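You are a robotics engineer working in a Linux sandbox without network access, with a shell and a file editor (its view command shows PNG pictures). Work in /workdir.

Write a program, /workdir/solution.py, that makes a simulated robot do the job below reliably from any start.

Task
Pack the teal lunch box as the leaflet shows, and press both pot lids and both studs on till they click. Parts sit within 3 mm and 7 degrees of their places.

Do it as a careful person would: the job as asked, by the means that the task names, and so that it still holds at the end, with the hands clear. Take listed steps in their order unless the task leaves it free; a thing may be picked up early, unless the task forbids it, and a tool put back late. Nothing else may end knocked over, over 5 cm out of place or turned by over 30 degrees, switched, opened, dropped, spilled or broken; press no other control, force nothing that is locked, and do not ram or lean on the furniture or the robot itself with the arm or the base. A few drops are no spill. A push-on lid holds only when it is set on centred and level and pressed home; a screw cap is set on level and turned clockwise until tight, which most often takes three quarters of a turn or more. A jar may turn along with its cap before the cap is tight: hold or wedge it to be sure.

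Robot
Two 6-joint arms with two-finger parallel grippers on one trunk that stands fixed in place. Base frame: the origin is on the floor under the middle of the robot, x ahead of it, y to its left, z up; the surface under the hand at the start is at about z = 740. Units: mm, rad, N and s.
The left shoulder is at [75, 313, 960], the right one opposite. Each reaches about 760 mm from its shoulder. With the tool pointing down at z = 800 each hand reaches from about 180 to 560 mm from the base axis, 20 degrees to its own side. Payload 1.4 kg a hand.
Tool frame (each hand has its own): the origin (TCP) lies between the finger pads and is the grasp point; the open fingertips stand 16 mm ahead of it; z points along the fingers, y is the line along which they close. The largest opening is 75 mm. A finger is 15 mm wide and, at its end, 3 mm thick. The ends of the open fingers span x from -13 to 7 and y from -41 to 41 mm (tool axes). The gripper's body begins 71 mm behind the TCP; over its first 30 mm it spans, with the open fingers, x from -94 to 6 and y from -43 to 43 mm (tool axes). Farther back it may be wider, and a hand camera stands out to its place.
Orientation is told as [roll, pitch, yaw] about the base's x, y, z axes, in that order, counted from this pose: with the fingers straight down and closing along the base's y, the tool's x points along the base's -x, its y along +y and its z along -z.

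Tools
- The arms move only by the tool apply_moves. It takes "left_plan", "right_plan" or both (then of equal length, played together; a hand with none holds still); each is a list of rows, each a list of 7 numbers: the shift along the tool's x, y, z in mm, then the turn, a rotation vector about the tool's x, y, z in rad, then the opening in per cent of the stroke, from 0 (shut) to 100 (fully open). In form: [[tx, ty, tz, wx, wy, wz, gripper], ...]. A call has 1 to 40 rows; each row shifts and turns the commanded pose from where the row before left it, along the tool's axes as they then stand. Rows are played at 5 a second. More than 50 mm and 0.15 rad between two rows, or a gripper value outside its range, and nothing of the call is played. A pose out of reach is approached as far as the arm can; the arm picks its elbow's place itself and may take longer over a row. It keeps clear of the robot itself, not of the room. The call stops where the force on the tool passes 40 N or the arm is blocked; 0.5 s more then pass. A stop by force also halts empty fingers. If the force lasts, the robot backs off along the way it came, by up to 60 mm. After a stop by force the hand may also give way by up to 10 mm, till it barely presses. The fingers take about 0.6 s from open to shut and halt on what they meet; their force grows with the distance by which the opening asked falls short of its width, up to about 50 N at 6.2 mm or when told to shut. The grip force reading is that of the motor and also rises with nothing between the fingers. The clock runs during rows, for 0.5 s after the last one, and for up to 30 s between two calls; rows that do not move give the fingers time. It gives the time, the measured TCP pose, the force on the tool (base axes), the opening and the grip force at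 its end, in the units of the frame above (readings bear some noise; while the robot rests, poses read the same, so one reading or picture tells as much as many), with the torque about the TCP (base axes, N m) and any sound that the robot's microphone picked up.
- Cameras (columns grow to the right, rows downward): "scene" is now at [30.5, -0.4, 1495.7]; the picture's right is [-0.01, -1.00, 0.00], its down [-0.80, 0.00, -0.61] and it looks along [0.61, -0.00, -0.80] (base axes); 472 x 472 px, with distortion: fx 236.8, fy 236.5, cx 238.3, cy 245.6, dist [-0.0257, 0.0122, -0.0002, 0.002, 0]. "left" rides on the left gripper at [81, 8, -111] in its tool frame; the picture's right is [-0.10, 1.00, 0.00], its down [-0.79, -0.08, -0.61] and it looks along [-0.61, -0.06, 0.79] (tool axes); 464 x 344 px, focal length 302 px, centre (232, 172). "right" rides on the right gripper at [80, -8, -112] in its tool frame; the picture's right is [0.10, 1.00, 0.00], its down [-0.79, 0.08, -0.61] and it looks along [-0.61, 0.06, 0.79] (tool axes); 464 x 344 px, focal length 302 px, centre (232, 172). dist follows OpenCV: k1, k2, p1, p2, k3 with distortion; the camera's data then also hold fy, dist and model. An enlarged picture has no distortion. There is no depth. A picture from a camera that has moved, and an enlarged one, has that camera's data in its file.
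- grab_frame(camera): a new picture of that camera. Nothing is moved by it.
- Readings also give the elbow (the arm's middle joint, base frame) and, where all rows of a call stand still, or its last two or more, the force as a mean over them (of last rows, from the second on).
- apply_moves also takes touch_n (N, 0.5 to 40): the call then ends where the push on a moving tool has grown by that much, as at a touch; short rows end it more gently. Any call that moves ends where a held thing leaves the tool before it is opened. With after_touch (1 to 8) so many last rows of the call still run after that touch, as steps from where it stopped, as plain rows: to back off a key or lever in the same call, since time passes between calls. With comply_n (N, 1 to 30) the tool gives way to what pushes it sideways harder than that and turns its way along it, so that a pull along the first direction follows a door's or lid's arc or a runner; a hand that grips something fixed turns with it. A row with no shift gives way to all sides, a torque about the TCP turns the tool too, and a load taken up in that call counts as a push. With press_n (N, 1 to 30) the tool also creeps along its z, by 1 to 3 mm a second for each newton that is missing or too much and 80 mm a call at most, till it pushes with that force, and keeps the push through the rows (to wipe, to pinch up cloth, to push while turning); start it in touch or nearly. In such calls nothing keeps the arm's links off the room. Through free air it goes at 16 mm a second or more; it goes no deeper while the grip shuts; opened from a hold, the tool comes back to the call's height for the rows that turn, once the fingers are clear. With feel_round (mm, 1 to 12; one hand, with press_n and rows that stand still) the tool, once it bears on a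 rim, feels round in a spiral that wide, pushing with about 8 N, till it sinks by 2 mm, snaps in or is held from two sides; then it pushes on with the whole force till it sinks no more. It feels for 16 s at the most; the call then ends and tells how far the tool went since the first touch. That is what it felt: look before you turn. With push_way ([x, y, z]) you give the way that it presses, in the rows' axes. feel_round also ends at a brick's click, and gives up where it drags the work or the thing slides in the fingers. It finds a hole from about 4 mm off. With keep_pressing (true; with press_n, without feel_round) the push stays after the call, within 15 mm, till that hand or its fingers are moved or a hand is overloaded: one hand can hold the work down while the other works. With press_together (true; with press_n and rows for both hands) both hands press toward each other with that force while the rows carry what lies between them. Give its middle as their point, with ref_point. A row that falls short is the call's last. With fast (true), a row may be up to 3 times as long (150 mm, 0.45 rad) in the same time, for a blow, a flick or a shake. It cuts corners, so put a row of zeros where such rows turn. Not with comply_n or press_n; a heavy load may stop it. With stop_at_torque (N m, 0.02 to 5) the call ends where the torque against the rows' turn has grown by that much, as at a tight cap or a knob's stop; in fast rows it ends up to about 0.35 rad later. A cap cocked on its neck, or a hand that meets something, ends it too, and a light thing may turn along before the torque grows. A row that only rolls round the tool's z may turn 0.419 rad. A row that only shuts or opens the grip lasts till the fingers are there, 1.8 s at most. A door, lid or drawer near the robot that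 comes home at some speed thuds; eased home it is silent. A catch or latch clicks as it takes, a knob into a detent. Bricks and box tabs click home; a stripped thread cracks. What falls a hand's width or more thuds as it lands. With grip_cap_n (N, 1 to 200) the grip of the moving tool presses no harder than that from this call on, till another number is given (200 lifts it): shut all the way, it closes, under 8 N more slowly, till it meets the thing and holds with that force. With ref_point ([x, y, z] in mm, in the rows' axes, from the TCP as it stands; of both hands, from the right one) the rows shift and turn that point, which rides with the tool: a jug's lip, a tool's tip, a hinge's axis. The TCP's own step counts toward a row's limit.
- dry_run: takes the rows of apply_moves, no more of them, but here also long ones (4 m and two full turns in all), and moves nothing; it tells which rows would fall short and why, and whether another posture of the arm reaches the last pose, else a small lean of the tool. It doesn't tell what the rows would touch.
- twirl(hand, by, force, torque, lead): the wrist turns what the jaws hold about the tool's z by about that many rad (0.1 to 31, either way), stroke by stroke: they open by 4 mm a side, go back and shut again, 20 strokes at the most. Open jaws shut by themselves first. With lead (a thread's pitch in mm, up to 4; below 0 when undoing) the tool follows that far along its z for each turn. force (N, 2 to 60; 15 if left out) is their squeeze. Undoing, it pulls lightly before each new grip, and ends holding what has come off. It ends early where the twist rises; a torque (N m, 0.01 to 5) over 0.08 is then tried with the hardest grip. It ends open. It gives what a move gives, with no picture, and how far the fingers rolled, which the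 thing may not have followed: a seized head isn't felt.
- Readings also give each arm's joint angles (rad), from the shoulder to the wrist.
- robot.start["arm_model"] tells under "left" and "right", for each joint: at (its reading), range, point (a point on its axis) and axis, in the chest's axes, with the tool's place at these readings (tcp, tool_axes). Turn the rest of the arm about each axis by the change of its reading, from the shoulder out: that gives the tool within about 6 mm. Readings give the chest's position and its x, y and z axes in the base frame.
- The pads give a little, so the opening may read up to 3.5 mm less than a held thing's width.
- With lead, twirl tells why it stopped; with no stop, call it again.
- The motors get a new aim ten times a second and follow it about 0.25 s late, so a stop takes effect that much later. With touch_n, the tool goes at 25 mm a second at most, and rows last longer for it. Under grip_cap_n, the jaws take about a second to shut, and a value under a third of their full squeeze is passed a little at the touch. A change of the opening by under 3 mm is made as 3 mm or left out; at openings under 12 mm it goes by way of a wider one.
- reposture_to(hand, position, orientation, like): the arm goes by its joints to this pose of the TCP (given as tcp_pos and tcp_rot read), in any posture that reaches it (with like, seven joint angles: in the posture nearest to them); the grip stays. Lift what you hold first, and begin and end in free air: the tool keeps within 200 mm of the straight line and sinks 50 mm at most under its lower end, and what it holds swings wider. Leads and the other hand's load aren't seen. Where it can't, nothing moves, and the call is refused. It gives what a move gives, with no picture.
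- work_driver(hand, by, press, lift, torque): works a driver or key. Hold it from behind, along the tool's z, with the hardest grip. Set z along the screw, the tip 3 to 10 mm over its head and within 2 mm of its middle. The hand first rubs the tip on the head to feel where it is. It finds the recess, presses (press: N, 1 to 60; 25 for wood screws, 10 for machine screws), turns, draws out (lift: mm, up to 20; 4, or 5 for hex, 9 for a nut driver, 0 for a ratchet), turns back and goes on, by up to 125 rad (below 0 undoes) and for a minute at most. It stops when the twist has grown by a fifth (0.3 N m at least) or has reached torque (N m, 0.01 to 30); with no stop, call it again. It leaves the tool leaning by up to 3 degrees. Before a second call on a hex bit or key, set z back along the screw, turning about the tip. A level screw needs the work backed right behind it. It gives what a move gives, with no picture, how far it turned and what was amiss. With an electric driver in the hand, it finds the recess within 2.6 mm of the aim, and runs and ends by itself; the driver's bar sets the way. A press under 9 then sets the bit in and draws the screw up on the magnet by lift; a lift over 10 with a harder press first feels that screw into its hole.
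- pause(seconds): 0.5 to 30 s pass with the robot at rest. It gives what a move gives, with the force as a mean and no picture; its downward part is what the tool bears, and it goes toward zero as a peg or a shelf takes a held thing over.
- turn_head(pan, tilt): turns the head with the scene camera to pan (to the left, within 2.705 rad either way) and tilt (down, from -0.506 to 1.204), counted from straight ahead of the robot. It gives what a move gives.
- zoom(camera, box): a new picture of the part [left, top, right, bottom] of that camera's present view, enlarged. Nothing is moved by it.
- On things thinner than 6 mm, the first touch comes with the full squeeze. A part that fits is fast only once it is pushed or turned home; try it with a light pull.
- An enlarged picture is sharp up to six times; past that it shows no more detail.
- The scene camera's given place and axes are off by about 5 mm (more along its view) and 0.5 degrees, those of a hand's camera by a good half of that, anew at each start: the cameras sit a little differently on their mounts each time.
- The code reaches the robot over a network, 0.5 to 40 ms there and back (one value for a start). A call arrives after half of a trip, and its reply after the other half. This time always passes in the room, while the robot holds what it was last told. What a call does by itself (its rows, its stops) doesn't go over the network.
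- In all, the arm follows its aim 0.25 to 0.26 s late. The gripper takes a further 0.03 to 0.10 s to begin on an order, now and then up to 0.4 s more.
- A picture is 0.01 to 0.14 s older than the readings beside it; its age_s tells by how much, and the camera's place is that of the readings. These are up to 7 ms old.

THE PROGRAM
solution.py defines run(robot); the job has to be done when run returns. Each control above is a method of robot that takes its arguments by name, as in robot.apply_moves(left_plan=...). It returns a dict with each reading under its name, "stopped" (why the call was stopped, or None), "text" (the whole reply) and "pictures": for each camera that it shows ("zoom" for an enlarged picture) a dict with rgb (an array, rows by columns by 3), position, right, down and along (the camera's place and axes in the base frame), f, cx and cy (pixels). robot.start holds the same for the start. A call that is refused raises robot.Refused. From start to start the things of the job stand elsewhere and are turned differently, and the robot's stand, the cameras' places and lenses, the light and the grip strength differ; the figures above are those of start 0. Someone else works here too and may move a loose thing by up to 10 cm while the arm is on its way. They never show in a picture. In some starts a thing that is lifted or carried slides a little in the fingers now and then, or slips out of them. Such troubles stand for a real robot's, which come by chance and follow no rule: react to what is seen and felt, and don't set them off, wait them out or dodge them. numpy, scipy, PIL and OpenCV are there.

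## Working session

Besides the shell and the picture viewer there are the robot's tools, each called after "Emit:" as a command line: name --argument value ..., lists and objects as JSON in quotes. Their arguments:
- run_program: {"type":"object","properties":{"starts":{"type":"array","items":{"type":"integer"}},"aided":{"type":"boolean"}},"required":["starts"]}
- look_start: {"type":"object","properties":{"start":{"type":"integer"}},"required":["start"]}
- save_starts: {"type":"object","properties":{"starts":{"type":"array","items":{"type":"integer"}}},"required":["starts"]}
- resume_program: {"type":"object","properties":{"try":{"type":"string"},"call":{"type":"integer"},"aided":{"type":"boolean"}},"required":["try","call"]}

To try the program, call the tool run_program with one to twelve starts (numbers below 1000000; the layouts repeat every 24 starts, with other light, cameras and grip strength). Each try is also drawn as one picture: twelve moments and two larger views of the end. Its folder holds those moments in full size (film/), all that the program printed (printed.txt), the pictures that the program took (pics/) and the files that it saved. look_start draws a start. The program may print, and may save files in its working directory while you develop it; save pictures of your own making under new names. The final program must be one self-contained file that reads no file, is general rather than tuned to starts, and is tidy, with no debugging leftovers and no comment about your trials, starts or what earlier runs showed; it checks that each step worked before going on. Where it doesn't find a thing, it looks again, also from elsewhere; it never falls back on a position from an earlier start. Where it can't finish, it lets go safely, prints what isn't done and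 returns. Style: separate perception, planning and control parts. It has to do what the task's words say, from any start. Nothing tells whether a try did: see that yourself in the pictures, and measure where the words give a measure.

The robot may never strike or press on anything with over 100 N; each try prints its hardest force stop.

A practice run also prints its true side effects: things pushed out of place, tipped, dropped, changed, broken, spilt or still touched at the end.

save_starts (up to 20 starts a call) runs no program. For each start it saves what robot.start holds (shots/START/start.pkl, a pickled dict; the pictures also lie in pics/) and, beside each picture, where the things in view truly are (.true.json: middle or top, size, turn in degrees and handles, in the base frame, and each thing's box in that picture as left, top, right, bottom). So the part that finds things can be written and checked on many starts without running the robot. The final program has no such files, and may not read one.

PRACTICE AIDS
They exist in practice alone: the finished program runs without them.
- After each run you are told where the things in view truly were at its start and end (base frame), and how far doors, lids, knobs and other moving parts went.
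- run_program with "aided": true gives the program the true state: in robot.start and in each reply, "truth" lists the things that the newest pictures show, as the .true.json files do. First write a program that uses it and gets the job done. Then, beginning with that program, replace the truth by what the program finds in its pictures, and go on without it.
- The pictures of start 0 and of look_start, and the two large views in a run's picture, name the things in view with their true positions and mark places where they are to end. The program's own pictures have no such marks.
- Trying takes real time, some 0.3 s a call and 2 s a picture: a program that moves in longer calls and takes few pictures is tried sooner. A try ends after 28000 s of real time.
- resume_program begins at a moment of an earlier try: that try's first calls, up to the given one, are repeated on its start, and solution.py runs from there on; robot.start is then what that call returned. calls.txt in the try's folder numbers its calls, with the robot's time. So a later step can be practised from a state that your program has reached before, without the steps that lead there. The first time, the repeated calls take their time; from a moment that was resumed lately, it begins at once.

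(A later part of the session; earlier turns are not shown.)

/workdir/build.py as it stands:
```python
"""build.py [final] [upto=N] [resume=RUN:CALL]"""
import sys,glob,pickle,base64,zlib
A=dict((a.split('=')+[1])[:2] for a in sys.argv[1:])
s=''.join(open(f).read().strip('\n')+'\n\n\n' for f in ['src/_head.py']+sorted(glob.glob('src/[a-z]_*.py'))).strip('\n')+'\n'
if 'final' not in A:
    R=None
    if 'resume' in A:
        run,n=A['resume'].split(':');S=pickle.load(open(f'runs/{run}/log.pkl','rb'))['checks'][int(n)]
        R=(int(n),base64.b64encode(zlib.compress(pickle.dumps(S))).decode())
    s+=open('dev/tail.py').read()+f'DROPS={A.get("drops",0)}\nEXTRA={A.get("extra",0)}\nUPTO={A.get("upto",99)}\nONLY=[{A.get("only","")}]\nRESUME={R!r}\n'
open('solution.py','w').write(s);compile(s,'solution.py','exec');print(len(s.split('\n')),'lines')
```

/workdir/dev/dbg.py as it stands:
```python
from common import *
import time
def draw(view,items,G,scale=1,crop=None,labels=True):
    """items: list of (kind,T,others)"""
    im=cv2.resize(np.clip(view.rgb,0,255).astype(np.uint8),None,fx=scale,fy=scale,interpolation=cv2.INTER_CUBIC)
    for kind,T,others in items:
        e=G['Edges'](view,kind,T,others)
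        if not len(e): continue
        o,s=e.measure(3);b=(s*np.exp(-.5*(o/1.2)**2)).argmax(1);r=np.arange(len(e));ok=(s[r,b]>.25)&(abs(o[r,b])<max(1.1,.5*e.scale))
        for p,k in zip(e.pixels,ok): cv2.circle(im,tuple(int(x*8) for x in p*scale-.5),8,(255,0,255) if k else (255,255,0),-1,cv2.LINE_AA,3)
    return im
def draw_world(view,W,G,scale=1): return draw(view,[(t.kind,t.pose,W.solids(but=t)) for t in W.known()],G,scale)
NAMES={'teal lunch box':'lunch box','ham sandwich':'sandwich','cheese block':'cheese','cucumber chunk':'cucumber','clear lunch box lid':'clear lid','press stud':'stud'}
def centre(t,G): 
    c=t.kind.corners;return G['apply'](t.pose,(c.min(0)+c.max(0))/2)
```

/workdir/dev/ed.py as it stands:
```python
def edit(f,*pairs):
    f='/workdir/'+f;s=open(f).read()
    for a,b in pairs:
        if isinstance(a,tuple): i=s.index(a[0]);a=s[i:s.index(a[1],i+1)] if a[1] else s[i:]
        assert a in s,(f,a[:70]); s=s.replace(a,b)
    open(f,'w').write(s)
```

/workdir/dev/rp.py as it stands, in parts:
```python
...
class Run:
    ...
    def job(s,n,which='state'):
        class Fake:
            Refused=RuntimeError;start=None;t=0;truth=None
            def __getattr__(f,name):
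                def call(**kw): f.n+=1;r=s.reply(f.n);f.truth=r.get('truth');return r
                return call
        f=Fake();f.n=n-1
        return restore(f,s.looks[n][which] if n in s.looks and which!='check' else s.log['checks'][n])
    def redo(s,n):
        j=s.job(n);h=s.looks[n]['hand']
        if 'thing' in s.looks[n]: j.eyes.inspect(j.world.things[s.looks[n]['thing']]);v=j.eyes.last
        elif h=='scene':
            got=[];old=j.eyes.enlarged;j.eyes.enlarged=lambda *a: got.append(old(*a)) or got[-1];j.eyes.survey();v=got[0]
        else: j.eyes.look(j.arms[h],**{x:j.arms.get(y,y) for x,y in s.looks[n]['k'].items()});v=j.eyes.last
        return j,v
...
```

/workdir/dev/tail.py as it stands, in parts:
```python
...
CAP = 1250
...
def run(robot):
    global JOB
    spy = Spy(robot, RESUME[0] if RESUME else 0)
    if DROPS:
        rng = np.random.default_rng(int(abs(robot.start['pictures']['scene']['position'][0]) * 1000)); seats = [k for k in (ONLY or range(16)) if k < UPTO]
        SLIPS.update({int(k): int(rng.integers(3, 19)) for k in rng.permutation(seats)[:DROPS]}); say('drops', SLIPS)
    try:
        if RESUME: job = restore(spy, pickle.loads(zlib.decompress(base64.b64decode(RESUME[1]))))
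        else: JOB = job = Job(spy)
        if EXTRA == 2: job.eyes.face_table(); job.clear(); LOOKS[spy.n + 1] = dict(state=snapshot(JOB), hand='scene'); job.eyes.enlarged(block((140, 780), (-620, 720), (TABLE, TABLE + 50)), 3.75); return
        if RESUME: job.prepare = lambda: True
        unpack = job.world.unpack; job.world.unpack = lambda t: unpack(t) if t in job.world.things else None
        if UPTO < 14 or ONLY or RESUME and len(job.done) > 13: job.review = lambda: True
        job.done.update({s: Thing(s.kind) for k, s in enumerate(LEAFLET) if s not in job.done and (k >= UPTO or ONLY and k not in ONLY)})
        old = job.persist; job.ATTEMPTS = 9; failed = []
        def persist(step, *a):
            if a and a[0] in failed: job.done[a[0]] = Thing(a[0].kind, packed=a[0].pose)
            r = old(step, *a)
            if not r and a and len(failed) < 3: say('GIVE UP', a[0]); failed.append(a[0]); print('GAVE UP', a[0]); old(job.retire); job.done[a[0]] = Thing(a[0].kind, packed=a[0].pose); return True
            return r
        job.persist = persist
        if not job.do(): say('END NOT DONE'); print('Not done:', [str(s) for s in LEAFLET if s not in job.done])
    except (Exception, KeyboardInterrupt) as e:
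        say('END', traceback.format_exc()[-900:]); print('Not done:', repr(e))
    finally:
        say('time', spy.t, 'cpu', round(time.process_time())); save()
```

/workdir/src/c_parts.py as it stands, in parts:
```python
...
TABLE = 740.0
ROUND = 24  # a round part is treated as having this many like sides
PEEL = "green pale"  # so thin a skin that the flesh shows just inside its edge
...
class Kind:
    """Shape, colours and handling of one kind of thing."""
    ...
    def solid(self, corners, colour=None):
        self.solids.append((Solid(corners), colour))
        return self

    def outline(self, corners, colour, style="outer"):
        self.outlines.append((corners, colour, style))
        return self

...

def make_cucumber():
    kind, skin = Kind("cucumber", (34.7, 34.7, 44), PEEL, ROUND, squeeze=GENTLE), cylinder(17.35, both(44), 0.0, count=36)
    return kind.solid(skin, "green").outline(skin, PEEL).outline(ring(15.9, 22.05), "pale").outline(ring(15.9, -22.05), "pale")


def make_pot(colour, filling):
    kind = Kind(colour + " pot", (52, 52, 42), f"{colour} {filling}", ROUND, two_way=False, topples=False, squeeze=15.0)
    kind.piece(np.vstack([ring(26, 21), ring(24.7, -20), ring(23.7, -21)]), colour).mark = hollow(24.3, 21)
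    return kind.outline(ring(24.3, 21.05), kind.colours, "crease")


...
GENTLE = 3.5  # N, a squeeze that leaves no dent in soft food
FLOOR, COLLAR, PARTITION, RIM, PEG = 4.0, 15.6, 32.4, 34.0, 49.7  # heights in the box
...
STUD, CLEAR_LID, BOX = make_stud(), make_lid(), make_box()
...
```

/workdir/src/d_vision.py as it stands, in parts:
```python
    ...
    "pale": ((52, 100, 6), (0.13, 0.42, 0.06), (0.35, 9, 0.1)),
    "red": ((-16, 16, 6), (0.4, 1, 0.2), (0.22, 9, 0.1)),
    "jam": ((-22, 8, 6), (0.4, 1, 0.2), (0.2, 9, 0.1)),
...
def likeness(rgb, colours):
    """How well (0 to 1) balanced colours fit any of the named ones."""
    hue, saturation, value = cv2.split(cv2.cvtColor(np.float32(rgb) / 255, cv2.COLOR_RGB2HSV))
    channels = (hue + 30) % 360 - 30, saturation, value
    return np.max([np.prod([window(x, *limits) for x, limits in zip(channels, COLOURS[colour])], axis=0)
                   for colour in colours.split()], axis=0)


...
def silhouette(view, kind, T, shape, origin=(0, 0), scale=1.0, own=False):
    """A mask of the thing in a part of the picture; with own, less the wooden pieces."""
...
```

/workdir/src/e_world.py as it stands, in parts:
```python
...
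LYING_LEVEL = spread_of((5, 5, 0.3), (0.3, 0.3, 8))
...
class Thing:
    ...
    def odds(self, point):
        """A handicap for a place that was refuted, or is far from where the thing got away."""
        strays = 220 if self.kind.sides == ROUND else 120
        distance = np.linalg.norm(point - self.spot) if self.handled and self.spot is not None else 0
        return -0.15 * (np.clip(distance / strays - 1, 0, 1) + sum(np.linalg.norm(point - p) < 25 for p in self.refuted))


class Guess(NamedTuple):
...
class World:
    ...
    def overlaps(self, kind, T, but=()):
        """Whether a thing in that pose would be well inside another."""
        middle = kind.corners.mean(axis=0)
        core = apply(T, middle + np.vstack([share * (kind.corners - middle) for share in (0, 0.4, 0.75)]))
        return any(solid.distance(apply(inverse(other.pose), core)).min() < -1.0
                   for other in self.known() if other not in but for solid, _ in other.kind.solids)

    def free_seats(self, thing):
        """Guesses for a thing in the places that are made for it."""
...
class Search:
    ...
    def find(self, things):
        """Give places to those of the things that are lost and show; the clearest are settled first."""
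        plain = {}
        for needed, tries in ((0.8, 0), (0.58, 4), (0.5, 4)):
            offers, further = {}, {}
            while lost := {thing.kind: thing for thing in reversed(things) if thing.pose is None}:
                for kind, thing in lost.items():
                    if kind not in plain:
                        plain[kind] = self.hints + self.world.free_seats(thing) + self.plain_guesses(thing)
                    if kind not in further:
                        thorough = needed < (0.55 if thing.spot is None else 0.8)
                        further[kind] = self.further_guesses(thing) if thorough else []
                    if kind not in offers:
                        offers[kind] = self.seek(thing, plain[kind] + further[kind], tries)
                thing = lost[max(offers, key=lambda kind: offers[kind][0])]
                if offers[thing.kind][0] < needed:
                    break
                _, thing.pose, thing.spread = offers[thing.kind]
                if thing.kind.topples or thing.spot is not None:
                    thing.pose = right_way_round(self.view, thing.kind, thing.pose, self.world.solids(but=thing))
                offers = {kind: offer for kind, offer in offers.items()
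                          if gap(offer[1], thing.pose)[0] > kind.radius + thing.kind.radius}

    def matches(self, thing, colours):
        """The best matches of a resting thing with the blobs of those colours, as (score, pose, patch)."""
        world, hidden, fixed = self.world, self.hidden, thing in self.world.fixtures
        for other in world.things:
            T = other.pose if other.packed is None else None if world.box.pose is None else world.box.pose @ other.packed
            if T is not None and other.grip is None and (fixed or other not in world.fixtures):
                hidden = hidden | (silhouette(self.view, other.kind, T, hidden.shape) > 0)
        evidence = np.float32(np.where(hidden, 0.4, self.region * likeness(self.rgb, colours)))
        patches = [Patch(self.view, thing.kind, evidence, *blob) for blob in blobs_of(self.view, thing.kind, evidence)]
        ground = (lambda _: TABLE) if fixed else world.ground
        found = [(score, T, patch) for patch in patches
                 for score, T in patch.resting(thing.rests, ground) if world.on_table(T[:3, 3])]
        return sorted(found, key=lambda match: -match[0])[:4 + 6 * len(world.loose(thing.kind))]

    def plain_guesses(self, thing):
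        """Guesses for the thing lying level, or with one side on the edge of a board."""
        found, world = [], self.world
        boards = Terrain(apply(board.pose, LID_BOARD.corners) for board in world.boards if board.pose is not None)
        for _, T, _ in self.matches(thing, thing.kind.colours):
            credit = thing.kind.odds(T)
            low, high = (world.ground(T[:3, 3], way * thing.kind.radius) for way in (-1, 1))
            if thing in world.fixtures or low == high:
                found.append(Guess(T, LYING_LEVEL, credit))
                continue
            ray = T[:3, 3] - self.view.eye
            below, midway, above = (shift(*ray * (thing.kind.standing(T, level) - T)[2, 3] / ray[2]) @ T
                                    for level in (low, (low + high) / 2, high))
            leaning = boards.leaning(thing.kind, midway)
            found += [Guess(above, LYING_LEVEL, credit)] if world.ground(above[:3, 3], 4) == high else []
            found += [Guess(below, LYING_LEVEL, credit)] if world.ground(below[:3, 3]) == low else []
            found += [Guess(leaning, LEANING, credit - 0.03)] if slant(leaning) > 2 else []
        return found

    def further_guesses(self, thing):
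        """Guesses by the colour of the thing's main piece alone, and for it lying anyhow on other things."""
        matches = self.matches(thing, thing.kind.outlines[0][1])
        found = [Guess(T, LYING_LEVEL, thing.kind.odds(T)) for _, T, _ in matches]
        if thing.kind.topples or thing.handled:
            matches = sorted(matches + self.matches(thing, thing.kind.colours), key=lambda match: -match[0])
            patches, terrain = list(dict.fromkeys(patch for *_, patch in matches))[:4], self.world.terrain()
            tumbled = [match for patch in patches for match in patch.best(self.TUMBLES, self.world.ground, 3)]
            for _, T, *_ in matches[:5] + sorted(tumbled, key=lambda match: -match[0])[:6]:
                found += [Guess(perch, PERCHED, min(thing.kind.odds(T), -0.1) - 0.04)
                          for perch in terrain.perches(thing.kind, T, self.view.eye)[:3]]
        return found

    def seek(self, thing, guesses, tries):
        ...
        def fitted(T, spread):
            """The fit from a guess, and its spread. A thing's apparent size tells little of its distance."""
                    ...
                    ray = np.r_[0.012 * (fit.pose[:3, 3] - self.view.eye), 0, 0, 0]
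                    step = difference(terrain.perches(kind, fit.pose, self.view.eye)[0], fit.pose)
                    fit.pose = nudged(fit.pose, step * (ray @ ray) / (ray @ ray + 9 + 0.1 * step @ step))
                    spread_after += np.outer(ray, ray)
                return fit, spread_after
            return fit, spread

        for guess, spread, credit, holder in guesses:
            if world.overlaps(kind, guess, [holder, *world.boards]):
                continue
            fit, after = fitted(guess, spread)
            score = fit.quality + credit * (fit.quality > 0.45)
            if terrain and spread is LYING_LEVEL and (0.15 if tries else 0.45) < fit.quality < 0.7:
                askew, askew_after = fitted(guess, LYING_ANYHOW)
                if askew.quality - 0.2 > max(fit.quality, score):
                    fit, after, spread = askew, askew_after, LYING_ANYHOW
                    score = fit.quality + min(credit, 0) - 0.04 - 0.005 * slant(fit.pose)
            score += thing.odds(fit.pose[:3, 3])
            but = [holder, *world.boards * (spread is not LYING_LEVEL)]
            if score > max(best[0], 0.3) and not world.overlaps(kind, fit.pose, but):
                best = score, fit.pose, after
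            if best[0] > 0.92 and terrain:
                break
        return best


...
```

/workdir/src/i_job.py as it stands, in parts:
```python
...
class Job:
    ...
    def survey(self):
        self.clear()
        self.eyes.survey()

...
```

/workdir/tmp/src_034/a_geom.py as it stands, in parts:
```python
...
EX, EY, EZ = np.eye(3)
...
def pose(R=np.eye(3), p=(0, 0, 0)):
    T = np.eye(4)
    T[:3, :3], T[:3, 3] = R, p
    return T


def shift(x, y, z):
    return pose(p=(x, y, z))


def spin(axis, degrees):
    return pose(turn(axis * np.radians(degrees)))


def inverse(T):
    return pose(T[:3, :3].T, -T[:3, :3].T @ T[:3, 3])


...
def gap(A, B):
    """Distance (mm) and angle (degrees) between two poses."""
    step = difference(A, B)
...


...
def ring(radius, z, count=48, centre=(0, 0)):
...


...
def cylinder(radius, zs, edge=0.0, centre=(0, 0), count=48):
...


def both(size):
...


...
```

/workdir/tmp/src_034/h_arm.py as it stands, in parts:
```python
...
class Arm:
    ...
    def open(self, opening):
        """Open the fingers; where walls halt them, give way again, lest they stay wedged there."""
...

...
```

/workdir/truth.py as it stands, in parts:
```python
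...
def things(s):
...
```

```bash
cd /workdir; cat > tmp/e1.py <<'EOF'
exec(open('dev/ed.py').read())
edit('src/c_parts.py',
(("def make_cucumber():","def make_pot("),'''def make_cucumber():
    kind, skin = Kind("cucumber", (34.7, 34.7, 44), PEEL, ROUND, squeeze=GENTLE), cylinder(17.35, both(44), 0.0, count=36)
    for end in (-22.05, 22.05):
        kind.outline(ring(15.9, end), "flesh glare")
    return kind.solid(skin, "green").outline(skin, PEEL)


'''))
edit('src/d_vision.py',
("""    "red": (""","""    "flesh": ((50, 73, 7), (0.13, 0.42, 0.4), (0.26, 9, 0.08)),
    "red": ("""))
edit('src/e_world.py',("thing.kind.outlines[0][1]","thing.kind.outlines[0][1]"))
EOF
python3 tmp/e1.py; grep -n "outlines\[0\]" src/*.py | cut -c1-140; sed -i 's/^    for end in (-22.05, 22.05):\n//' src/c_parts.py; python3 - <<'EOF'
exec(open('/workdir/dev/ed.py').read())
edit('src/c_parts.py',(("    for end in (-22.05, 22.05):","def make_pot("),'''    kind.solid(skin, "green").outline(skin, PEEL)
    return kind.outline(ring(15.9, 22.05), "flesh glare").outline(ring(15.9, -22.05), "flesh glare")


'''))
EOF
python3 build.py; cd dev; export OMP_NUM_THREADS=1;  python3 cu2.py 7 $(cat ../tmp/A.txt) 2>&1 | tail -6 | cut -c1-200 > ../tmp/o1.txt & python3 cu2.py 7 $(cat ../tmp/B.txt) 2>&1 | tail -7 | cut -c1-200; wait; cat ../tmp/o1.txt
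```

```text
src/e_world.py:410:        matches = self.matches(thing, thing.kind.outlines[0][1])
2757 lines
034_start71 247 hand 44 ['81', '44', '46']
scene 10 q [52 77 78 78 78 79 80 80 80 82] mean 76 err [0.9 0.9 0.8 0.6 0.6 0.5 0.4 0.3] mean 0.65
hand 12 q [44 69 81 81 83 83 85 86 86 89 89 92] mean 81 err [0.6 0.4] mean 0.50
held 30 q [47 48 58 62 62 62 64 67 68 68 68 70] mean 73 err [1.6 1.5 1.3 1.2 1.2 1.  0.9 0.9] mean 0.84
023_start29 247 hand 24 ['72', '24', '24']
scene 10 q [77 77 79 79 80 81 82 82 83 85] mean 81 err [1.  1.  0.7 0.6 0.6 0.4 0.3 0.2] mean 0.53
hand 11 q [24 70 76 77 84 85 89 91 91 91 92] mean 79 err [0.4] mean 0.45
held 29 q [57 62 68 69 71 72 77 78 79 81 81 81] mean 81 err [1.9 1.8 1.5 1.2 1.2 1.2 1.  0.9] mean 0.90
```

```bash
cd /workdir/dev; export OMP_NUM_THREADS=1; python3 cu2.py 4 $(cat ../tmp/A.txt ../tmp/B.txt) 2>&1 | tail -8 | cut -c1-200 > ../tmp/o1.txt & python3 cu2.py 5 $(cat ../tmp/A.txt ../tmp/B.txt) 2>&1 | tail -8 | cut -c1-200; wait; cat ../tmp/o1.txt
```

```text
/workdir/dev/cu2.py:22: RuntimeWarning: Mean of empty slice
  r=np.array(r);print(k,len(r),'q',np.sort(r[:,0])[:12].round().astype(int),'mean %.0f'%r[:,0].mean(),'err',np.sort(r[np.isfinite(r[:,1]),1])[::-1][:8].round(1),'mean %.2f'%np.nanmean(r[:,1]))
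027_start15 269 held 37 ['37', '57', '72', '48', '46', '0']
034_start64 215 scene 47 ['74', '50', '47', '47']
034_start60 1280 held 41 ['41', '86', '0', '85']
scene 19 q [47 49 51 53 54 56 57 57 57 59 61 61] mean 60 err [1.6 1.4 1.  1.  1.  0.9 0.9 0.9] mean 0.84
hand 23 q [57 63 67 68 70 70 71 72 73 73 75 77] mean 77 err [] mean nan
held 58 q [37 41 55 58 61 66 66 67 69 69 70 70] mean 75 err [2.6 2.3 2.  1.7 1.7 1.7 1.6 1.2] mean 1.10
023_start7 172 held 2 ['2', '6', '80', '77', '85']
023_start7 174 held 0 ['0', '0', '0', '87', '90', '0']
023_start7 180 scene 0 ['86', '94', '0', '1', '0', '92']
024_start11 218 held 16 ['16', '89', '65', '68']
027_start12 265 hand 0 ['72', '0', '93', '0']
scene 23 q [ 0 56 56 59 60 63 65 66 68 68 68 68] mean 66 err [1.6 1.3 1.3 1.3 1.1 1.  0.9 0.8] mean 0.89
hand 27 q [ 0  0 66 67 69 71 72 72 72 72 72 72] mean 71 err [0.5] mean 0.50
held 61 q [ 0  2 16 43 57 57 61 62 62 64 66 66] mean 71 err [3.4 2.1 1.6 1.5 1.5 1.5 1.3 1.2] mean 1.19
```

```bash
cd /workdir/dev; export OMP_NUM_THREADS=1; sed -n '/^class Run/,/^def show/p' rp.py | cut -c1-220 | head -48; grep -l "== 1[45] stud" ../runs/0{2,3}*/trace.txt | while read f; do awk -v f=$f '/== 14 stud/{g=1} g&&/survey#/{print f, $1; exit}' $f; done
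```

```text
class Run:
    def __init__(s,name):
        s.dir='/workdir/runs/'+name;s.log=pickle.load(open(s.dir+'/log.pkl','rb'));s.calls={c['n']:c for c in s.log['calls']};s.looks=s.log['looks']
        s.files=sorted(f for f in glob.glob(s.dir+'/pics/*.png') if not os.path.basename(f).startswith('000'));s.files.sort(key=lambda f:int(os.path.basename(f).split('_')[0]))
        ns=[n for n,c in s.calls.items() if c['pictures']];s.file=dict(zip(ns,s.files[-len(ns):]))
    def reply(s,n):
        c=dict(s.calls[n]);c['pictures']={k:{**p,'rgb':cv2.imread(s.file[n])[:,:,::-1].copy()} for k,p in c['pictures'].items()};return c
    def job(s,n,which='state'):
        class Fake:
            Refused=RuntimeError;start=None;t=0;truth=None
            def __getattr__(f,name):
                def call(**kw): f.n+=1;r=s.reply(f.n);f.truth=r.get('truth');return r
                return call
        f=Fake();f.n=n-1
        return restore(f,s.looks[n][which] if n in s.looks and which!='check' else s.log['checks'][n])
    def redo(s,n):
        j=s.job(n);h=s.looks[n]['hand']
        if 'thing' in s.looks[n]: j.eyes.inspect(j.world.things[s.looks[n]['thing']]);v=j.eyes.last
        elif h=='scene':
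            got=[];old=j.eyes.enlarged;j.eyes.enlarged=lambda *a: got.append(old(*a)) or got[-1];j.eyes.survey();v=got[0]
        else: j.eyes.look(j.arms[h],**{x:j.arms.get(y,y) for x,y in s.looks[n]['k'].items()});v=j.eyes.last
        return j,v
    def overlay(s,n,scale=1):
        j,v=s.redo(n);h=s.looks[n]['hand'];W=j.world;items=[(t.kind,t.pose,W.solids(but=t)) for t in W.known()]
        im=draw(v,items,globals(),scale)
        if h!='scene':
            a=j.arms[h];tool=v.pose@inverse(a.mount.eye)
            if a.load is not None or s.looks[n]['k'].get('gauge'):
                v2=View(im.astype(np.float32) if scale==1 else cv2.resize(im,None,fx=1/scale,fy=1/scale,interpolation=cv2.INTER_AREA).astype(np.float32),v.focal,v.centre,v.pose);v2.rgb=v.rgb
                if a.load is not None: v2.in_the_way=v.in_the_way[:-len(a.load.kind.solids)];it=(a.load.kind,tool@a.load.grip,W.solids())
                else: it=(FINGERTIPS,tool,[])
                i2=draw(v2,[it],globals(),scale);base=draw(v2,[],globals(),scale);m=(i2!=base).any(2);im[m]=i2[m]
        return im
if __name__=='__main__':
    R=Run(sys.argv[1]);ns=[int(a) for a in sys.argv[2:] if a.isdigit()];o=dict(a.split('=') for a in sys.argv[2:] if '=' in a)
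    show([R.reply(n)['pictures'].popitem()[1]['rgb'] if 'raw' in sys.argv else R.overlay(n,int(o.get('s',1))) for n in ns],cols=int(o.get('c',3)),labels=ns)
    if 'v' in sys.argv: print('\n'.join(TRACE))
../runs/025_start25/trace.txt survey#957
../runs/027_start15/trace.txt survey#911
../runs/034_start60/trace.txt survey#1666
../runs/034_start64/trace.txt survey#573
```

```bash
cd /workdir/dev; export OMP_NUM_THREADS=1; cat > bx.py <<'EOF'
from rp import *
import time
rng=np.random.default_rng(1)
for a in sys.argv[1:]:
    name,n=a.split(':');R=Run(name);n=int(n);j,v=R.redo(n);T0=j.world.box.pose;out=[]
    for d in (12,25,50,95):
        j=R.job(n);ang=rng.uniform(0,6.3);j.world.box.pose=shift(d*np.cos(ang),d*np.sin(ang),0)@j.world.box.pose@spin(EZ,rng.uniform(-1,1)*d/5)
        t=time.process_time();j.eyes.survey();T=j.world.box.pose
        out.append('LOST' if T is None else '%.1f/%.1f'%gap(T,T0)+'(%.0fs)'%(time.process_time()-t))
    print(a,len(j.done),*out,flush=True)
EOF
python3 bx.py 025_start25:957 027_start15:911 034_start64:302 025_start32:129 2>&1 | tail -5 | cut -c1-200 > ../tmp/o1.txt & python3 bx.py 034_start60:1666 034_start64:573 025_start33:586 025_start32:517 2>&1 | tail -5 | cut -c1-200; wait; cat ../tmp/o1.txt
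```

```text
034_start60:1666 12 0.0/0.0(1s) 0.1/0.0(1s) LOST LOST
034_start64:573 14 0.0/0.0(1s) 0.0/0.0(1s) LOST LOST
025_start33:586 5 0.0/0.0(3s) 0.0/0.0(3s) 0.1/0.1(6s) 0.1/0.1(7s)
025_start32:517 9 0.0/0.0(4s) 0.1/0.0(4s) LOST LOST
025_start25:957 11 LOST LOST LOST LOST
027_start15:911 13 0.0/0.0(10s) 0.1/0.0(10s) LOST LOST
034_start64:302 8 0.0/0.0(6s) 0.1/0.0(7s) 0.3/0.1(15s) 0.3/0.1(16s)
025_start32:129 3 0.0/0.0(3s) 0.1/0.0(3s) LOST LOST
```

```bash
cd /workdir/dev; export OMP_NUM_THREADS=1; cat > bx2.py <<'EOF'
from rp import *
import rp
G=vars(rp);bf=rp.best_fit
for a in sys.argv[1:]:
    name,n=a.split(':');R=Run(name);n=int(n);j,v=R.redo(n);T0=j.world.box.pose;L=[]
    def bf2(view,kind,T,spread,others,tries):
        f=bf(view,kind,T,spread,others,tries)
        if kind.name=='lunch box': L.append((tries,T,f))
        return f
    j=R.job(n);j.world.box.pose=shift(60,-40,0)@j.world.box.pose;rp.best_fit=bf2;j.eyes.survey();rp.best_fit=bf
    print(a,'found' if j.world.box.pose is not None else 'LOST',len(L))
    for tries,T,f in sorted(L,key=lambda x:gap(x[2].pose,T0)[0]+gap(x[2].pose,T0)[1])[:3]: print('  ',tries,'guess %.0f/%.0f'%gap(T,T0),'fit %.1f/%.1f'%gap(f.pose,T0),'q %.2f n %d'%(f.quality,f.count),j.world.overlaps(j.world.box.kind,f.pose))
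EOF
python3 bx2.py 025_start32:129 025_start32:517  2>&1 | tail -8 | cut -c1-200 > ../tmp/o1.txt & python3 bx2.py 034_start60:1666 034_start64:573 2>&1 | tail -8 | cut -c1-200; wait; cat ../tmp/o1.txt; sed -n '/^def silhouette/,$p' ../src/d_vision.py; sed -n '/^def make_box/,/^def make_[a-z_]*(/p' ../src/c_parts.py
```

```text
034_start60:1666 LOST 12
   2 guess 72/0 fit 73.4/1.2 q 0.02 n 438 False
   6 guess 72/0 fit 71.5/6.9 q 0.04 n 433 False
   4 guess 175/62 fit 173.8/63.1 q 0.05 n 435 False
034_start64:573 LOST 12
   2 guess 72/0 fit 73.2/0.1 q 0.01 n 350 False
   6 guess 72/0 fit 74.5/8.8 q 0.03 n 327 False
   0 guess 193/80 fit 206.3/90.2 q 0.10 n 304 False
025_start32:129 LOST 14
   4 guess 1/2 fit 0.0/0.0 q 0.64 n 403 True
   4 guess 1/2 fit 0.0/0.0 q 0.64 n 403 True
   0 guess 1/2 fit 0.0/0.0 q 0.64 n 403 True
025_start32:517 LOST 14
   4 guess 3/0 fit 0.3/0.1 q 0.44 n 461 True
   4 guess 3/0 fit 0.3/0.1 q 0.44 n 461 True
   0 guess 3/0 fit 0.3/0.1 q 0.44 n 461 True
def silhouette(view, kind, T, shape, origin=(0, 0), scale=1.0, own=False):
    """A mask of the thing in a part of the picture; with own, less the wooden pieces."""
    mask = np.zeros(shape, np.uint8)
    for corners, colour, style in kind.outlines:
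        pixels, _ = view.project(view.in_front(apply(T, corners)))
        if style == "outer" and len(pixels) and np.ptp(corners, axis=0).all():
            hull = cv2.convexHull(np.int32(((pixels - origin) * scale - 0.5) * 8))
            cv2.fillConvexPoly(mask, hull, int(not own or colour != "wood"), shift=3)
    return mask


def blobs_of(view, kind, evidence):
    """Patches in a map of a thing's colours that are large enough for it, as their middles and half sizes."""
    mask = cv2.morphologyEx(np.uint8(evidence > 0.5), cv2.MORPH_OPEN, np.ones((3, 3), np.uint8))
    _, labels, stats, middles = cv2.connectedComponentsWithStats(mask)
    for label, (left, top, width, height, area) in enumerate(stats[1:], 1):
        density = view.density(middles[label])
        least = 0.25 * np.prod(sorted(kind.size)[:2]) * density ** 2
        if area > least:
            pixels = np.argwhere(labels[top:top + height, left:left + width] == label)[:, ::-1]
            parts = np.ceil(np.array([width, height]) / (3.2 * kind.radius * density))  # one that is too large is split
            cells = np.int32(pixels * parts / (width, height)) @ (1, 1000)
            for part in (pixels[cells == cell] + (left, top) for cell in np.unique(cells)):
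                if len(part) > least:
                    yield (part.min(axis=0) + part.max(axis=0)) / 2, np.ptp(part, axis=0) / 2


class Patch:
    """The part of a map of a thing's colours about one blob, to be matched with the thing's silhouettes."""

    def __init__(self, view, kind, evidence, middle, extent):
        self.view, self.kind, self.middle, density = view, kind, middle, view.density(middle)
        self.scale = min(1.0, 44 / (np.sqrt(np.prod(sorted(kind.size)[1:])) * density))
        self.half = int(1.25 * kind.radius * density * self.scale) + 4
        size = np.int32(2 * (extent * self.scale + 1.3 * self.half)) + 1
        self.origin = middle - size / 2 / self.scale
        M = np.c_[np.eye(2) * self.scale, -self.origin * self.scale + (self.scale - 1) / 2]
        self.map = cv2.warpAffine(cv2.blur(evidence, (int(1 / self.scale + 0.5),) * 2), M, tuple(size))

    def match(self, turned, ground):
        """How well the thing matches in that turn, and its pose on the ground where it matches best."""
        view, half, height = self.view, self.half, self.kind.standing(turned, 0)[2, 3]
        spot = view.at_level(self.middle, ground(view.at_level(self.middle, TABLE + height)) + height)
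        inside = silhouette(view, self.kind, pose(turned[:3, :3], spot), (2 * half,) * 2,
                            self.middle - half / self.scale, self.scale, own=True)
        around = cv2.dilate(inside, np.ones((7, 7), np.uint8)) - inside
        template = np.float32(inside / max(inside.sum(), 1) - 0.8 * around / max(around.sum(), 1))
        _, score, _, corner = cv2.minMaxLoc(cv2.matchTemplate(self.map, template, cv2.TM_CCORR))
        pixel = self.origin + (np.array(corner) + half) / self.scale
        return score, pose(turned[:3, :3], view.at_level(pixel, ground(view.at_level(pixel, spot[2])) + height))

    def best(self, turns, ground, count):
        """The best matches among those turns that are unlike each other, as (score, pose)."""
        found = []
        for score, T in sorted((self.match(turned, ground) for turned in turns), key=lambda match: -match[0]):
            if score > 0.15 and len(found) < count and all(gap(T, self.kind.likest(U, T))[1] > 25 for _, U in found):
                found.append((score, T))
        return found

    def resting(self, rests, ground):
        """The best matches for each of those ways of resting."""
        kind, found = self.kind, []
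        for rest in rests:
            span = 360 / kind.sides if abs(rest[2, 2]) > 0.5 else 180 if kind.two_way else 360
            found += self.best([spin(EZ, yaw) @ rest for yaw in np.arange(0, span, 10 if span > 20 else 20)], ground, 2)
        return found
def make_box():
    """The lunch box; its origin is on the table under its middle, and x points to the pots' end."""
    kind = Kind("lunch box", (217.8, 146, RIM), "teal", sides=1, two_way=False, topples=False)
    shell = [rectangle(both(217.8 - 2 * inset), both(146 - 2 * inset), z, 6.0)
             for z, inset in ((0, 7), (0.9, 3.5), (3.5, 0.9), (7, 0), (RIM - 1.2, 0), (RIM, 1.2))]
    kind.outline(np.vstack(shell), "teal")
    kind.outline(rectangle(both(211.9), both(140.6), RIM, 1.0), "teal", "dark")
    kind.solid(block(both(215), both(144), (0, FLOOR)), "teal")
    for x in (-41.9, -22.9, 42.1):
        kind.solid(block((x - 1.4, x + 1.4), both(141), (0, PARTITION)), "teal")
        kind.outline(rectangle((x - 1.4, x + 1.4), both(142), PARTITION), "teal", "bright")
    for way in (-1, 1):
        kind.solid(block(sorted((way * 105.9, way * 108.8)), both(144), (0, RIM)), "teal")
        kind.solid(block(both(215), sorted((way * 70.3, way * 73)), (0, RIM)), "teal")
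        kind.piece(block(sorted((way * 107.6, way * 135)), both(27.4), (RIM - 5, RIM), 1.0, 1.5), "teal")
        kind.piece(np.vstack([cylinder(3.9, (RIM, PEG - 2), centre=(way * PEG_X, 0), count=16),
                              ring(2.6, PEG, 16, (way * PEG_X, 0))]), "teal")
        kind.outline(ring(30.3, COLLAR, centre=(POT_X, way * POT_Y)), "teal", "bright")
        kind.outline(ring(26.5, COLLAR, centre=(POT_X, way * POT_Y)), "teal", "dark")
        rings = np.array([ring(r, z, 10, (POT_X, way * POT_Y)) for r in (27.9, 30.3) for z in (FLOOR, COLLAR)])
        for k in range(10):
            kind.solid(rings[:, (k - 1, k)].reshape(-1, 3), "teal")
    return kind


def make_board(name, sides):
```

```bash
cd /workdir/dev; export OMP_NUM_THREADS=1; grep -c "lunch box is not where\|lost: \['lunbox" ../runs/0{18,2*,3*}*/trace.txt | grep -v ":0"; python3 - <<'EOF' 2>&1 | tail -12 | cut -c1-200
from rp import *
for a in ['034_start60:1666','034_start64:573','027_start15:911','025_start25:957']:
    name,n=a.split(':');R=Run(name);j,v=R.redo(int(n));T=j.world.box.pose
    if T is None: print(a,'none');continue
    m=silhouette(v,j.world.box.kind,T,v.rgb.shape[:2])>0;h=cv2.cvtColor(np.float32(v.rgb/255),cv2.COLOR_RGB2HSV)[m];k=(h[:,0]>140)&(h[:,0]<230)
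    print(a,'teal %.2f'%likeness(v.rgb,'teal')[m].mean(),'bluish %.2f'%k.mean(),np.percentile(h[k]*(1,100,100),[10,30,50,90],axis=0).T.round().tolist())
EOF
```

```text
../runs/025_start25/trace.txt:3
../runs/025_start27/trace.txt:1
../runs/025_start32/trace.txt:1
../runs/027_start12/trace.txt:1
../runs/027_start15/trace.txt:1
../runs/029_start19/trace.txt:37
../runs/034_start60/trace.txt:13
../runs/034_start64/trace.txt:1
034_start60:1666 teal 0.13 bluish 0.23 [[151.0, 171.0, 176.0, 211.0], [9.0, 26.0, 59.0, 89.0], [31.0, 38.0, 44.0, 68.0]]
034_start64:573 teal 0.11 bluish 0.19 [[157.0, 173.0, 176.0, 212.0], [11.0, 30.0, 59.0, 88.0], [32.0, 38.0, 43.0, 68.0]]
027_start15:911 teal 0.11 bluish 0.19 [[157.0, 172.0, 175.0, 211.0], [10.0, 27.0, 61.0, 88.0], [30.0, 36.0, 41.0, 72.0]]
025_start25:957 teal 0.15 bluish 0.21 [[168.0, 174.0, 176.0, 210.0], [24.0, 62.0, 78.0, 88.0], [23.0, 35.0, 40.0, 65.0]]
```

```bash
cd /workdir; cat > tmp/e1.py <<'EOF'
exec(open('dev/ed.py').read())
edit('src/e_world.py',
('''        """Give places to those of the things that are lost and show; the clearest are settled first."""
        plain = {}
''','''        """Give places to those of the things that are lost and show, beginning with what others lie on."""
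        self.settle([thing for thing in things if thing in self.world.fixtures])
        self.settle(things)

    def settle(self, things):
        """Place the clearest things first."""
        plain = {}
'''),
("self.settle(things)\n","self.settle([thing for thing in things if thing not in self.world.fixtures])\n"),
("""                        plain[kind] = self.hints + self.world.free_seats(thing) + self.plain_guesses(thing)
""","""                        plain[kind] = self.hints + self.world.free_seats(thing) + self.plain_guesses(thing)
                        plain[kind] += self.lid_guesses() if thing is self.world.box else []
"""),
("""        ground = (lambda _: TABLE) if fixed else world.ground
""","""        ground = world.ground if not fixed and thing.packed is None else lambda _: TABLE + RIM * (not fixed)
"""),
("""            credit = thing.kind.odds(T)
""","""            credit = 0.15 if thing is world.box and thing.spot is not None else thing.kind.odds(T)
"""),
("""    def further_guesses(self, thing):""",'''    def lid_guesses(self):
        """Guesses for the box from its lid, once that dims its colour."""
        return [Guess(T @ turned @ inverse(lid.packed), LYING_LEVEL, 0.15)
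                for lid in self.world.things if lid.kind is CLEAR_LID and lid.packed is not None
                for _, T, _ in self.matches(lid, lid.kind.colours) if T[2, 2] > 0.5 for turned in lid.kind.symmetries]

    def further_guesses(self, thing):'''),
("""            if world.overlaps(kind, guess, [holder, *world.boards]):
                continue
            fit, after = fitted(guess, spread)
            score = fit.quality + credit * (fit.quality > 0.45)
""","""            near = [holder] if terrain else world.things[len(world.fixtures):]  # what it may well enclose or lie in
            if world.overlaps(kind, guess, near + world.boards):
                continue
            fit, after = fitted(guess, spread)
            score = fit.quality + credit * (fit.quality > 0.45 or fit.sound)
"""),
("""            but = [holder, *world.boards * (spread is not LYING_LEVEL)]
""","""            but = near + world.boards * (spread is not LYING_LEVEL)
"""))
EOF
python3 tmp/e1.py; python3 build.py; cd dev; export OMP_NUM_THREADS=1; python3 bx.py 025_start25:957 027_start15:911 034_start64:302 025_start32:129 2>&1 | tail -5 | cut -c1-200 > ../tmp/o1.txt & python3 bx.py 034_start60:1666 034_start64:573 025_start33:586 025_start32:517 2>&1 | tail -5 | cut -c1-200; wait; cat ../tmp/o1.txt; for r in 025_start27 025_start32 027_start12 027_start15 034_start64; do grep -B3 "lunch box is not where\|lost: \['lunbox" ../runs/$r/trace.txt | grep "look\|==" | tail -1 | cut -c1-150; done
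```

```text
2770 lines
034_start60:1666 12 0.0/0.0(2s) 0.1/0.0(2s) 0.2/0.1(9s) 0.2/0.1(9s)
034_start64:573 14 0.0/0.0(1s) 0.0/0.0(1s) 0.4/0.5(8s) 0.4/0.5(8s)
025_start33:586 5 0.0/0.0(3s) 0.0/0.0(3s) 0.1/0.1(3s) 0.1/0.1(3s)
025_start32:517 9 0.0/0.0(3s) 0.1/0.0(4s) 0.3/0.1(8s) 0.3/0.1(8s)
025_start25:957 11 LOST LOST LOST LOST
027_start15:911 13 0.0/0.0(11s) 0.1/0.0(11s) 0.1/0.1(18s) 0.1/0.1(18s)
034_start64:302 8 0.0/0.0(6s) 0.1/0.0(7s) 0.3/0.1(8s) 0.3/0.1(8s)
025_start32:129 3 0.0/0.0(3s) 0.1/0.0(3s) 0.0/0.0(5s) 0.0/0.0(5s)
  look#277 l held[True 89 [-0.7 -0.  -0.   0.1 -0.3 -0.3]] cam0.0/0.0 lunbox:5n425 fooboa:40n47 lidboa:12n30 clelid:17n11 ERR[-13.7 -47.6   0. ] tilt 
  look#211 r held[True 62/62 [-0.1  0.  -0.2 -0.  -0.3  0.1]] cam2.1/0.5 lunbox:40n109 icepac:20n33 fooboa:65 fla:48n18 (1.2s) ERR[ 0.2 -1.9  2.1] til
  look#559 r held[True 80 [ 0.  -0.   0.1 -0.1  0.1 -0.1]] cam0.7/0.4 lunbox:37n339 lidboa:55d2 fooboa:18n40 ERR[ 3.9  1.3 -0.3] tilt 1/1
  look#906 r held[True 88 [ 0.  0.  0.  0.  0. -0.]] cam0.2/0.0 lunbox:26n288 lidboa:92 redpotlid:27n43 ERR[-0.1  0.1  0.6] tilt 0/0
  look#568 r held[True 66/56 [ 0.  0. -0.  0. -0. -0.]] cam0.0/0.0 lunbox:41n184 (1.5s) ERR[-0.9  0.3 -0.4] tilt 1/1
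```

```bash
cd /workdir
sed -i 's/seats = \[k for k in (ONLY or range(16)) if k < UPTO\]/seats = [k for k in (ONLY or range(3, 16)) if k < UPTO]/' dev/tail.py; cd dev; export OMP_NUM_THREADS=1; python3 sv2.py 026_start{48,49,50,51,52,53} 2>&1 | tail -6 | cut -c1-250 > ../tmp/o1.txt & python3 sv2.py 026_start{54,55,56,57,58,59} 2>&1 | tail -6 | cut -c1-250; wait; cat ../tmp/o1.txt; cd ..; python3 build.py drops=3
```

```text
026_start54 21s 
026_start55 12s 
026_start56 27s stu1:[ 1. -1.  0.] 0/180
026_start57 17s 
026_start58 15s 
026_start59 17s 
026_start48 21s 
026_start49 14s 
026_start50 21s 
026_start51 22s 
026_start52 17s 
026_start53 14s 
2770 lines
```

Emit:
run_program --starts '[72,77,80,81]' --aided true

```text
start 72: the program ran to its end; ended at 771 s after 697 calls; force stops 0; side effects: none; picture: runs/035_start72/film.png
truly, at the start (base frame, mm): teal lunch box middle [513.0, 111.0, 765.0], turned -93.0 degrees; ice pack middle [618.0, 487.0, 775.0], turned -90.0 degrees; divider middle [546.0, 315.0, 775.0], turned -90.0 degrees; divider middle [581.0, 315.0, 775.0], turned -90.0 degrees; divider middle [616.0, 315.0, 775.0], turned -90.0 degrees; ham sandwich middle [531.0, 603.0, 769.0], turned 77.0 degrees; ham sandwich middle [368.0, 158.0, 763.0], turned -69.0 degrees; cheese block middle [685.0, 529.0, 762.0], turned 81.0 degrees; flapjack middle [458.0, 307.0, 771.0], turned -90.0 degrees; cucumber chunk middle [341.0, 349.0, 762.0], turned 36.0 degrees; red pot middle [542.0, 475.0, 771.0], turned -90.0 degrees; yellow pot middle [542.0, 393.0, 771.0], turned -90.0 degrees; clear lunch box lid middle [566.0, -203.0, 778.0], turned -90.0 degrees; red pot lid middle [452.0, -88.0, 756.0], turned -90.0 degrees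; yellow pot lid middle [323.0, 53.0, 746.0], turned -1.0 degrees; press stud middle [373.0, -265.0, 750.0], turned -69.0 degrees
truly, at the end (base frame, mm): teal lunch box middle [514.0, 111.0, 765.0], turned -94.0 degrees; ice pack middle [516.0, 143.0, 769.0], turned 176.0 degrees; divider middle [518.0, 184.0, 769.0], turned -93.0 degrees; divider middle [537.0, 100.0, 769.0], turned -94.0 degrees; divider middle [489.0, 103.0, 769.0], turned -94.0 degrees; ham sandwich middle [532.0, 602.0, 769.0], turned 77.0 degrees; ham sandwich middle [555.0, 182.0, 767.0], turned -3.0 degrees; cheese block middle [464.0, 103.0, 766.0], turned 86.0 degrees; flapjack middle [561.0, 99.0, 765.0], turned -93.0 degrees; cucumber chunk middle [513.0, 101.0, 766.0], turned 121.0 degrees; red pot middle [475.0, 39.0, 765.0], turned 163.0 degrees; yellow pot middle [545.0, 35.0, 765.0], turned -93.0 degrees; clear lunch box lid middle [514.0, 110.0, 802.0], turned -94.0 degrees; red pot lid middle [475.0, 39.0, 783.0], turned -88.0 degrees; yellow pot lid middle [545.0, 35.0, 783.0], turned 13.0 degrees; press stud middle [521.0, 233.0, 788.0], turned -132.0 degrees
Trying again: the sandwich is not where it was
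Trying again: the sandwich cannot be taken where it lies
Trying again: the sandwich cannot be taken where it lies
Trying again: the sandwich cannot be taken where it lies
Trying again: the sandwich cannot be taken where it lies
Trying again: the sandwich cannot be taken where it lies
Trying again: the sandwich cannot be taken where it lies
Trying again: the sandwich cannot be taken where it lies
Trying again: the sandwich cannot be taken where it lies
Trying again: the sandwich cannot be taken where it lies
GAVE UP sandwich
Trying again: the sandwich is not where it was
Trying again: the sandwich is not where it was
Trying again: the sandwich is not where it was
Trying again: the sandwich is not where it was
Trying again: the right arm was stopped: TEST: the held thing left the tool
Trying again: the sandwich is not where it was
Trying again: the left arm was stopped: TEST: the held thing left the tool

start 77: the program ran to its end; ended at 1243 s after 1023 calls; force stops 0; side effects: none; picture: runs/035_start77/film.png
truly, at the start (base frame, mm): teal lunch box middle [504.0, 16.0, 765.0], turned -93.0 degrees; ice pack middle [686.0, 464.0, 749.0], turned 120.0 degrees; divider middle [546.0, 215.0, 775.0], turned -90.0 degrees; divider middle [581.0, 215.0, 775.0], turned -90.0 degrees; divider middle [616.0, 215.0, 775.0], turned -90.0 degrees; ham sandwich middle [428.0, 459.0, 773.0], turned -73.0 degrees; ham sandwich middle [383.0, 338.0, 768.0], turned 99.0 degrees; cheese block middle [343.0, 226.0, 762.0], turned -141.0 degrees; flapjack middle [458.0, 207.0, 771.0], turned -90.0 degrees; cucumber chunk middle [665.0, 282.0, 766.0], turned -115.0 degrees; red pot middle [542.0, 375.0, 771.0], turned -90.0 degrees; yellow pot middle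 [542.0, 293.0, 771.0], turned -90.0 degrees; clear lunch box lid middle [566.0, -303.0, 778.0], turned -90.0 degrees; red pot lid middle [452.0, -188.0, 756.0], turned -90.0 degrees; yellow pot lid middle [362.0, -55.0, 746.0], turned 87.0 degrees; press stud middle [358.0, -330.0, 750.0], turned -25.0 degrees
truly, at the end (base frame, mm): teal lunch box middle [505.0, 17.0, 765.0], turned -93.0 degrees; ice pack middle [508.0, 49.0, 769.0], turned 177.0 degrees; divider middle [302.0, -118.0, 741.0], turned 167.0 degrees; divider middle [481.0, 9.0, 769.0], turned 87.0 degrees; divider middle [510.0, 91.0, 769.0], turned -93.0 degrees; ham sandwich middle [472.0, 94.0, 767.0], turned -93.0 degrees; ham sandwich middle [546.0, 87.0, 767.0], turned 176.0 degrees; cheese block middle [456.0, 10.0, 766.0], turned -93.0 degrees; flapjack middle [553.0, 4.0, 765.0], turned -93.0 degrees; cucumber chunk middle [505.0, 8.0, 766.0], turned -97.0 degrees; red pot middle [466.0, -54.0, 765.0], turned 141.0 degrees; yellow pot middle [536.0, -59.0, 765.0], turned -55.0 degrees; clear lunch box lid middle [505.0, 16.0, 802.0], turned -94.0 degrees; red pot lid middle [451.0, -188.0, 756.0], turned -90.0 degrees; yellow pot lid middle [536.0, -59.0, 783.0], turned 105.0 degrees; press stud middle [498.0, -105.0, 788.0], turned -37.0 degrees
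Trying again: the fingers did not close on the divider
Trying again: the fingers did not close on the divider
Trying again: the fingers did not close on the divider
Trying again: the fingers did not close on the divider
Trying again: the fingers did not close on the divider
GAVE UP divider
Trying again: the fingers did not close on the ice pack
Trying again: the left arm does not reach there
Trying again: the fingers did not close on the ice pack
Trying again: the left arm does not reach there
Trying again: the left arm was stopped: TEST: the held thing left the tool
Trying again: the food board is not where it was
Trying again: the fingers did not close on the red pot lid
Trying again: the red pot lid cannot be taken where it lies
Trying again: the red pot lid cannot be taken where it lies
Trying again: the red pot lid cannot be taken where it lies
Trying again: the red pot lid cannot be taken where it lies
Trying again: the red pot lid cannot be taken where it lies
Trying again: the red pot lid cannot be taken where it lies
GAVE UP red pot lid
Trying again: the right arm was stopped: TEST: the held thing left the tool
Trying again: the right arm was stopped: TEST: the held thing left the tool

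start 80: the program ran to its end; ended at 1020 s after 681 calls; force stops 0; side effects: none; picture: runs/035_start80/film.png
truly, at the start (base frame, mm): teal lunch box middle [462.0, 63.0, 765.0], turned -88.0 degrees; ice pack middle [505.0, 509.0, 775.0], turned -98.0 degrees; divider middle [496.0, 265.0, 775.0], turned -90.0 degrees; divider middle [531.0, 265.0, 775.0], turned -90.0 degrees; divider middle [566.0, 265.0, 775.0], turned -90.0 degrees; ham sandwich middle [186.0, 314.0, 763.0], turned -107.0 degrees; ham sandwich middle [391.0, 433.0, 773.0], turned 174.0 degrees; cheese block middle [323.0, 180.0, 762.0], turned 92.0 degrees; flapjack middle [408.0, 257.0, 771.0], turned -90.0 degrees; cucumber chunk middle [660.0, 329.0, 762.0], turned -10.0 degrees; red pot middle [346.0, 561.0, 761.0], turned -76.0 degrees; yellow pot middle [492.0, 343.0, 771.0], turned -90.0 degrees; clear lunch box lid middle [516.0, -253.0, 778.0], turned -90.0 degrees; red pot lid middle [402.0, -138.0, 756.0], turned -90.0 degrees; yellow pot lid middle [402.0, -218.0, 756.0], turned -90.0 degrees; press stud middle [332.0, -335.0, 750.0], turned -158.0 degrees
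truly, at the end (base frame, mm): teal lunch box middle [463.0, 64.0, 765.0], turned -88.0 degrees; ice pack middle [462.0, 96.0, 769.0], turned -178.0 degrees; divider middle [460.0, 138.0, 769.0], turned -88.0 degrees; divider middle [439.0, 54.0, 769.0], turned -88.0 degrees; ham sandwich middle [424.0, 137.0, 767.0], turned 93.0 degrees; ham sandwich middle [498.0, 138.0, 767.0], turned 92.0 degrees; cheese block middle [417.0, 52.0, 766.0], turned 92.0 degrees; flapjack middle [512.0, 56.0, 765.0], turned -88.0 degrees; cucumber chunk middle [464.0, 54.0, 766.0], turned -38.0 degrees; red pot middle [430.0, -13.0, 765.0], turned 175.0 degrees; yellow pot middle [501.0, -9.0, 765.0], turned 124.0 degrees; clear lunch box lid middle [462.0, 64.0, 802.0], turned -88.0 degrees; red pot lid middle [430.0, -13.0, 783.0], turned -73.0 degrees; yellow pot lid middle [501.0, -9.0, 783.0], turned 65.0 degrees; press stud middle [318.0, -8.0, 750.0], turned 71.0 degrees; press stud middle [459.0, 186.0, 788.0], turned 134.0 degrees
Trying again: the left arm was stopped: TEST: the held thing left the tool
Trying again: the left arm was stopped: TEST: the held thing left the tool
Trying again: the left arm was stopped: TEST: the held thing left the tool
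GAVE UP stud

start 81: the program ran to its end; ended at 708 s after 560 calls; force stops 0; side effects: none; picture: runs/035_start81/film.png
truly, at the start (base frame, mm): teal lunch box middle [515.0, -38.0, 765.0], turned -90.0 degrees; ice pack middle [430.0, 468.0, 747.0], turned 165.0 degrees; divider middle [564.0, 162.0, 775.0], turned -87.0 degrees; divider middle [599.0, 164.0, 775.0], turned -87.0 degrees; divider middle [634.0, 165.0, 775.0], turned -87.0 degrees; ham sandwich middle [398.0, 237.0, 768.0], turned 102.0 degrees; ham sandwich middle [552.0, 415.0, 773.0], turned 98.0 degrees; cheese block middle [445.0, 361.0, 772.0], turned 88.0 degrees; flapjack middle [476.0, 150.0, 771.0], turned -87.0 degrees; cucumber chunk middle [354.0, 358.0, 762.0], turned -22.0 degrees; red pot middle [529.0, 335.0, 771.0], turned -75.0 degrees; yellow pot middle [556.0, 240.0, 771.0], turned -87.0 degrees; clear lunch box lid middle [566.0, -353.0, 778.0], turned -90.0 degrees; red pot lid middle [452.0, -238.0, 756.0], turned -90.0 degrees; yellow pot lid middle [281.0, -341.0, 746.0], turned 123.0 degrees; press stud middle [312.0, -124.0, 750.0], turned -134.0 degrees
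truly, at the end (base frame, mm): teal lunch box middle [515.0, -38.0, 765.0], turned -90.0 degrees; ice pack middle [515.0, -6.0, 769.0], turned 0.0 degrees; divider middle [515.0, 37.0, 769.0], turned -90.0 degrees; divider middle [491.0, -48.0, 769.0], turned -90.0 degrees; divider middle [539.0, -47.0, 769.0], turned -90.0 degrees; ham sandwich middle [478.0, 37.0, 767.0], turned 0.0 degrees; ham sandwich middle [552.0, 38.0, 767.0], turned 0.0 degrees; cheese block middle [469.0, -47.0, 766.0], turned 90.0 degrees; flapjack middle [562.0, -47.0, 765.0], turned -90.0 degrees; cucumber chunk middle [514.0, -47.0, 766.0], turned -124.0 degrees; red pot middle [481.0, -112.0, 765.0], turned -133.0 degrees; yellow pot middle [550.0, -112.0, 765.0], turned 162.0 degrees; clear lunch box lid middle [515.0, -38.0, 802.0], turned -90.0 degrees; red pot lid middle [481.0, -112.0, 783.0], turned -16.0 degrees; yellow pot lid middle [550.0, -112.0, 783.0], turned -26.0 degrees; press stud middle [515.0, -160.0, 788.0], turned -148.0 degrees
Trying again: the left arm was stopped: TEST: the held thing left the tool
Trying again: the left arm was stopped: TEST: the held thing left the tool
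Trying again: the left arm was stopped: TEST: the held thing left the tool
```

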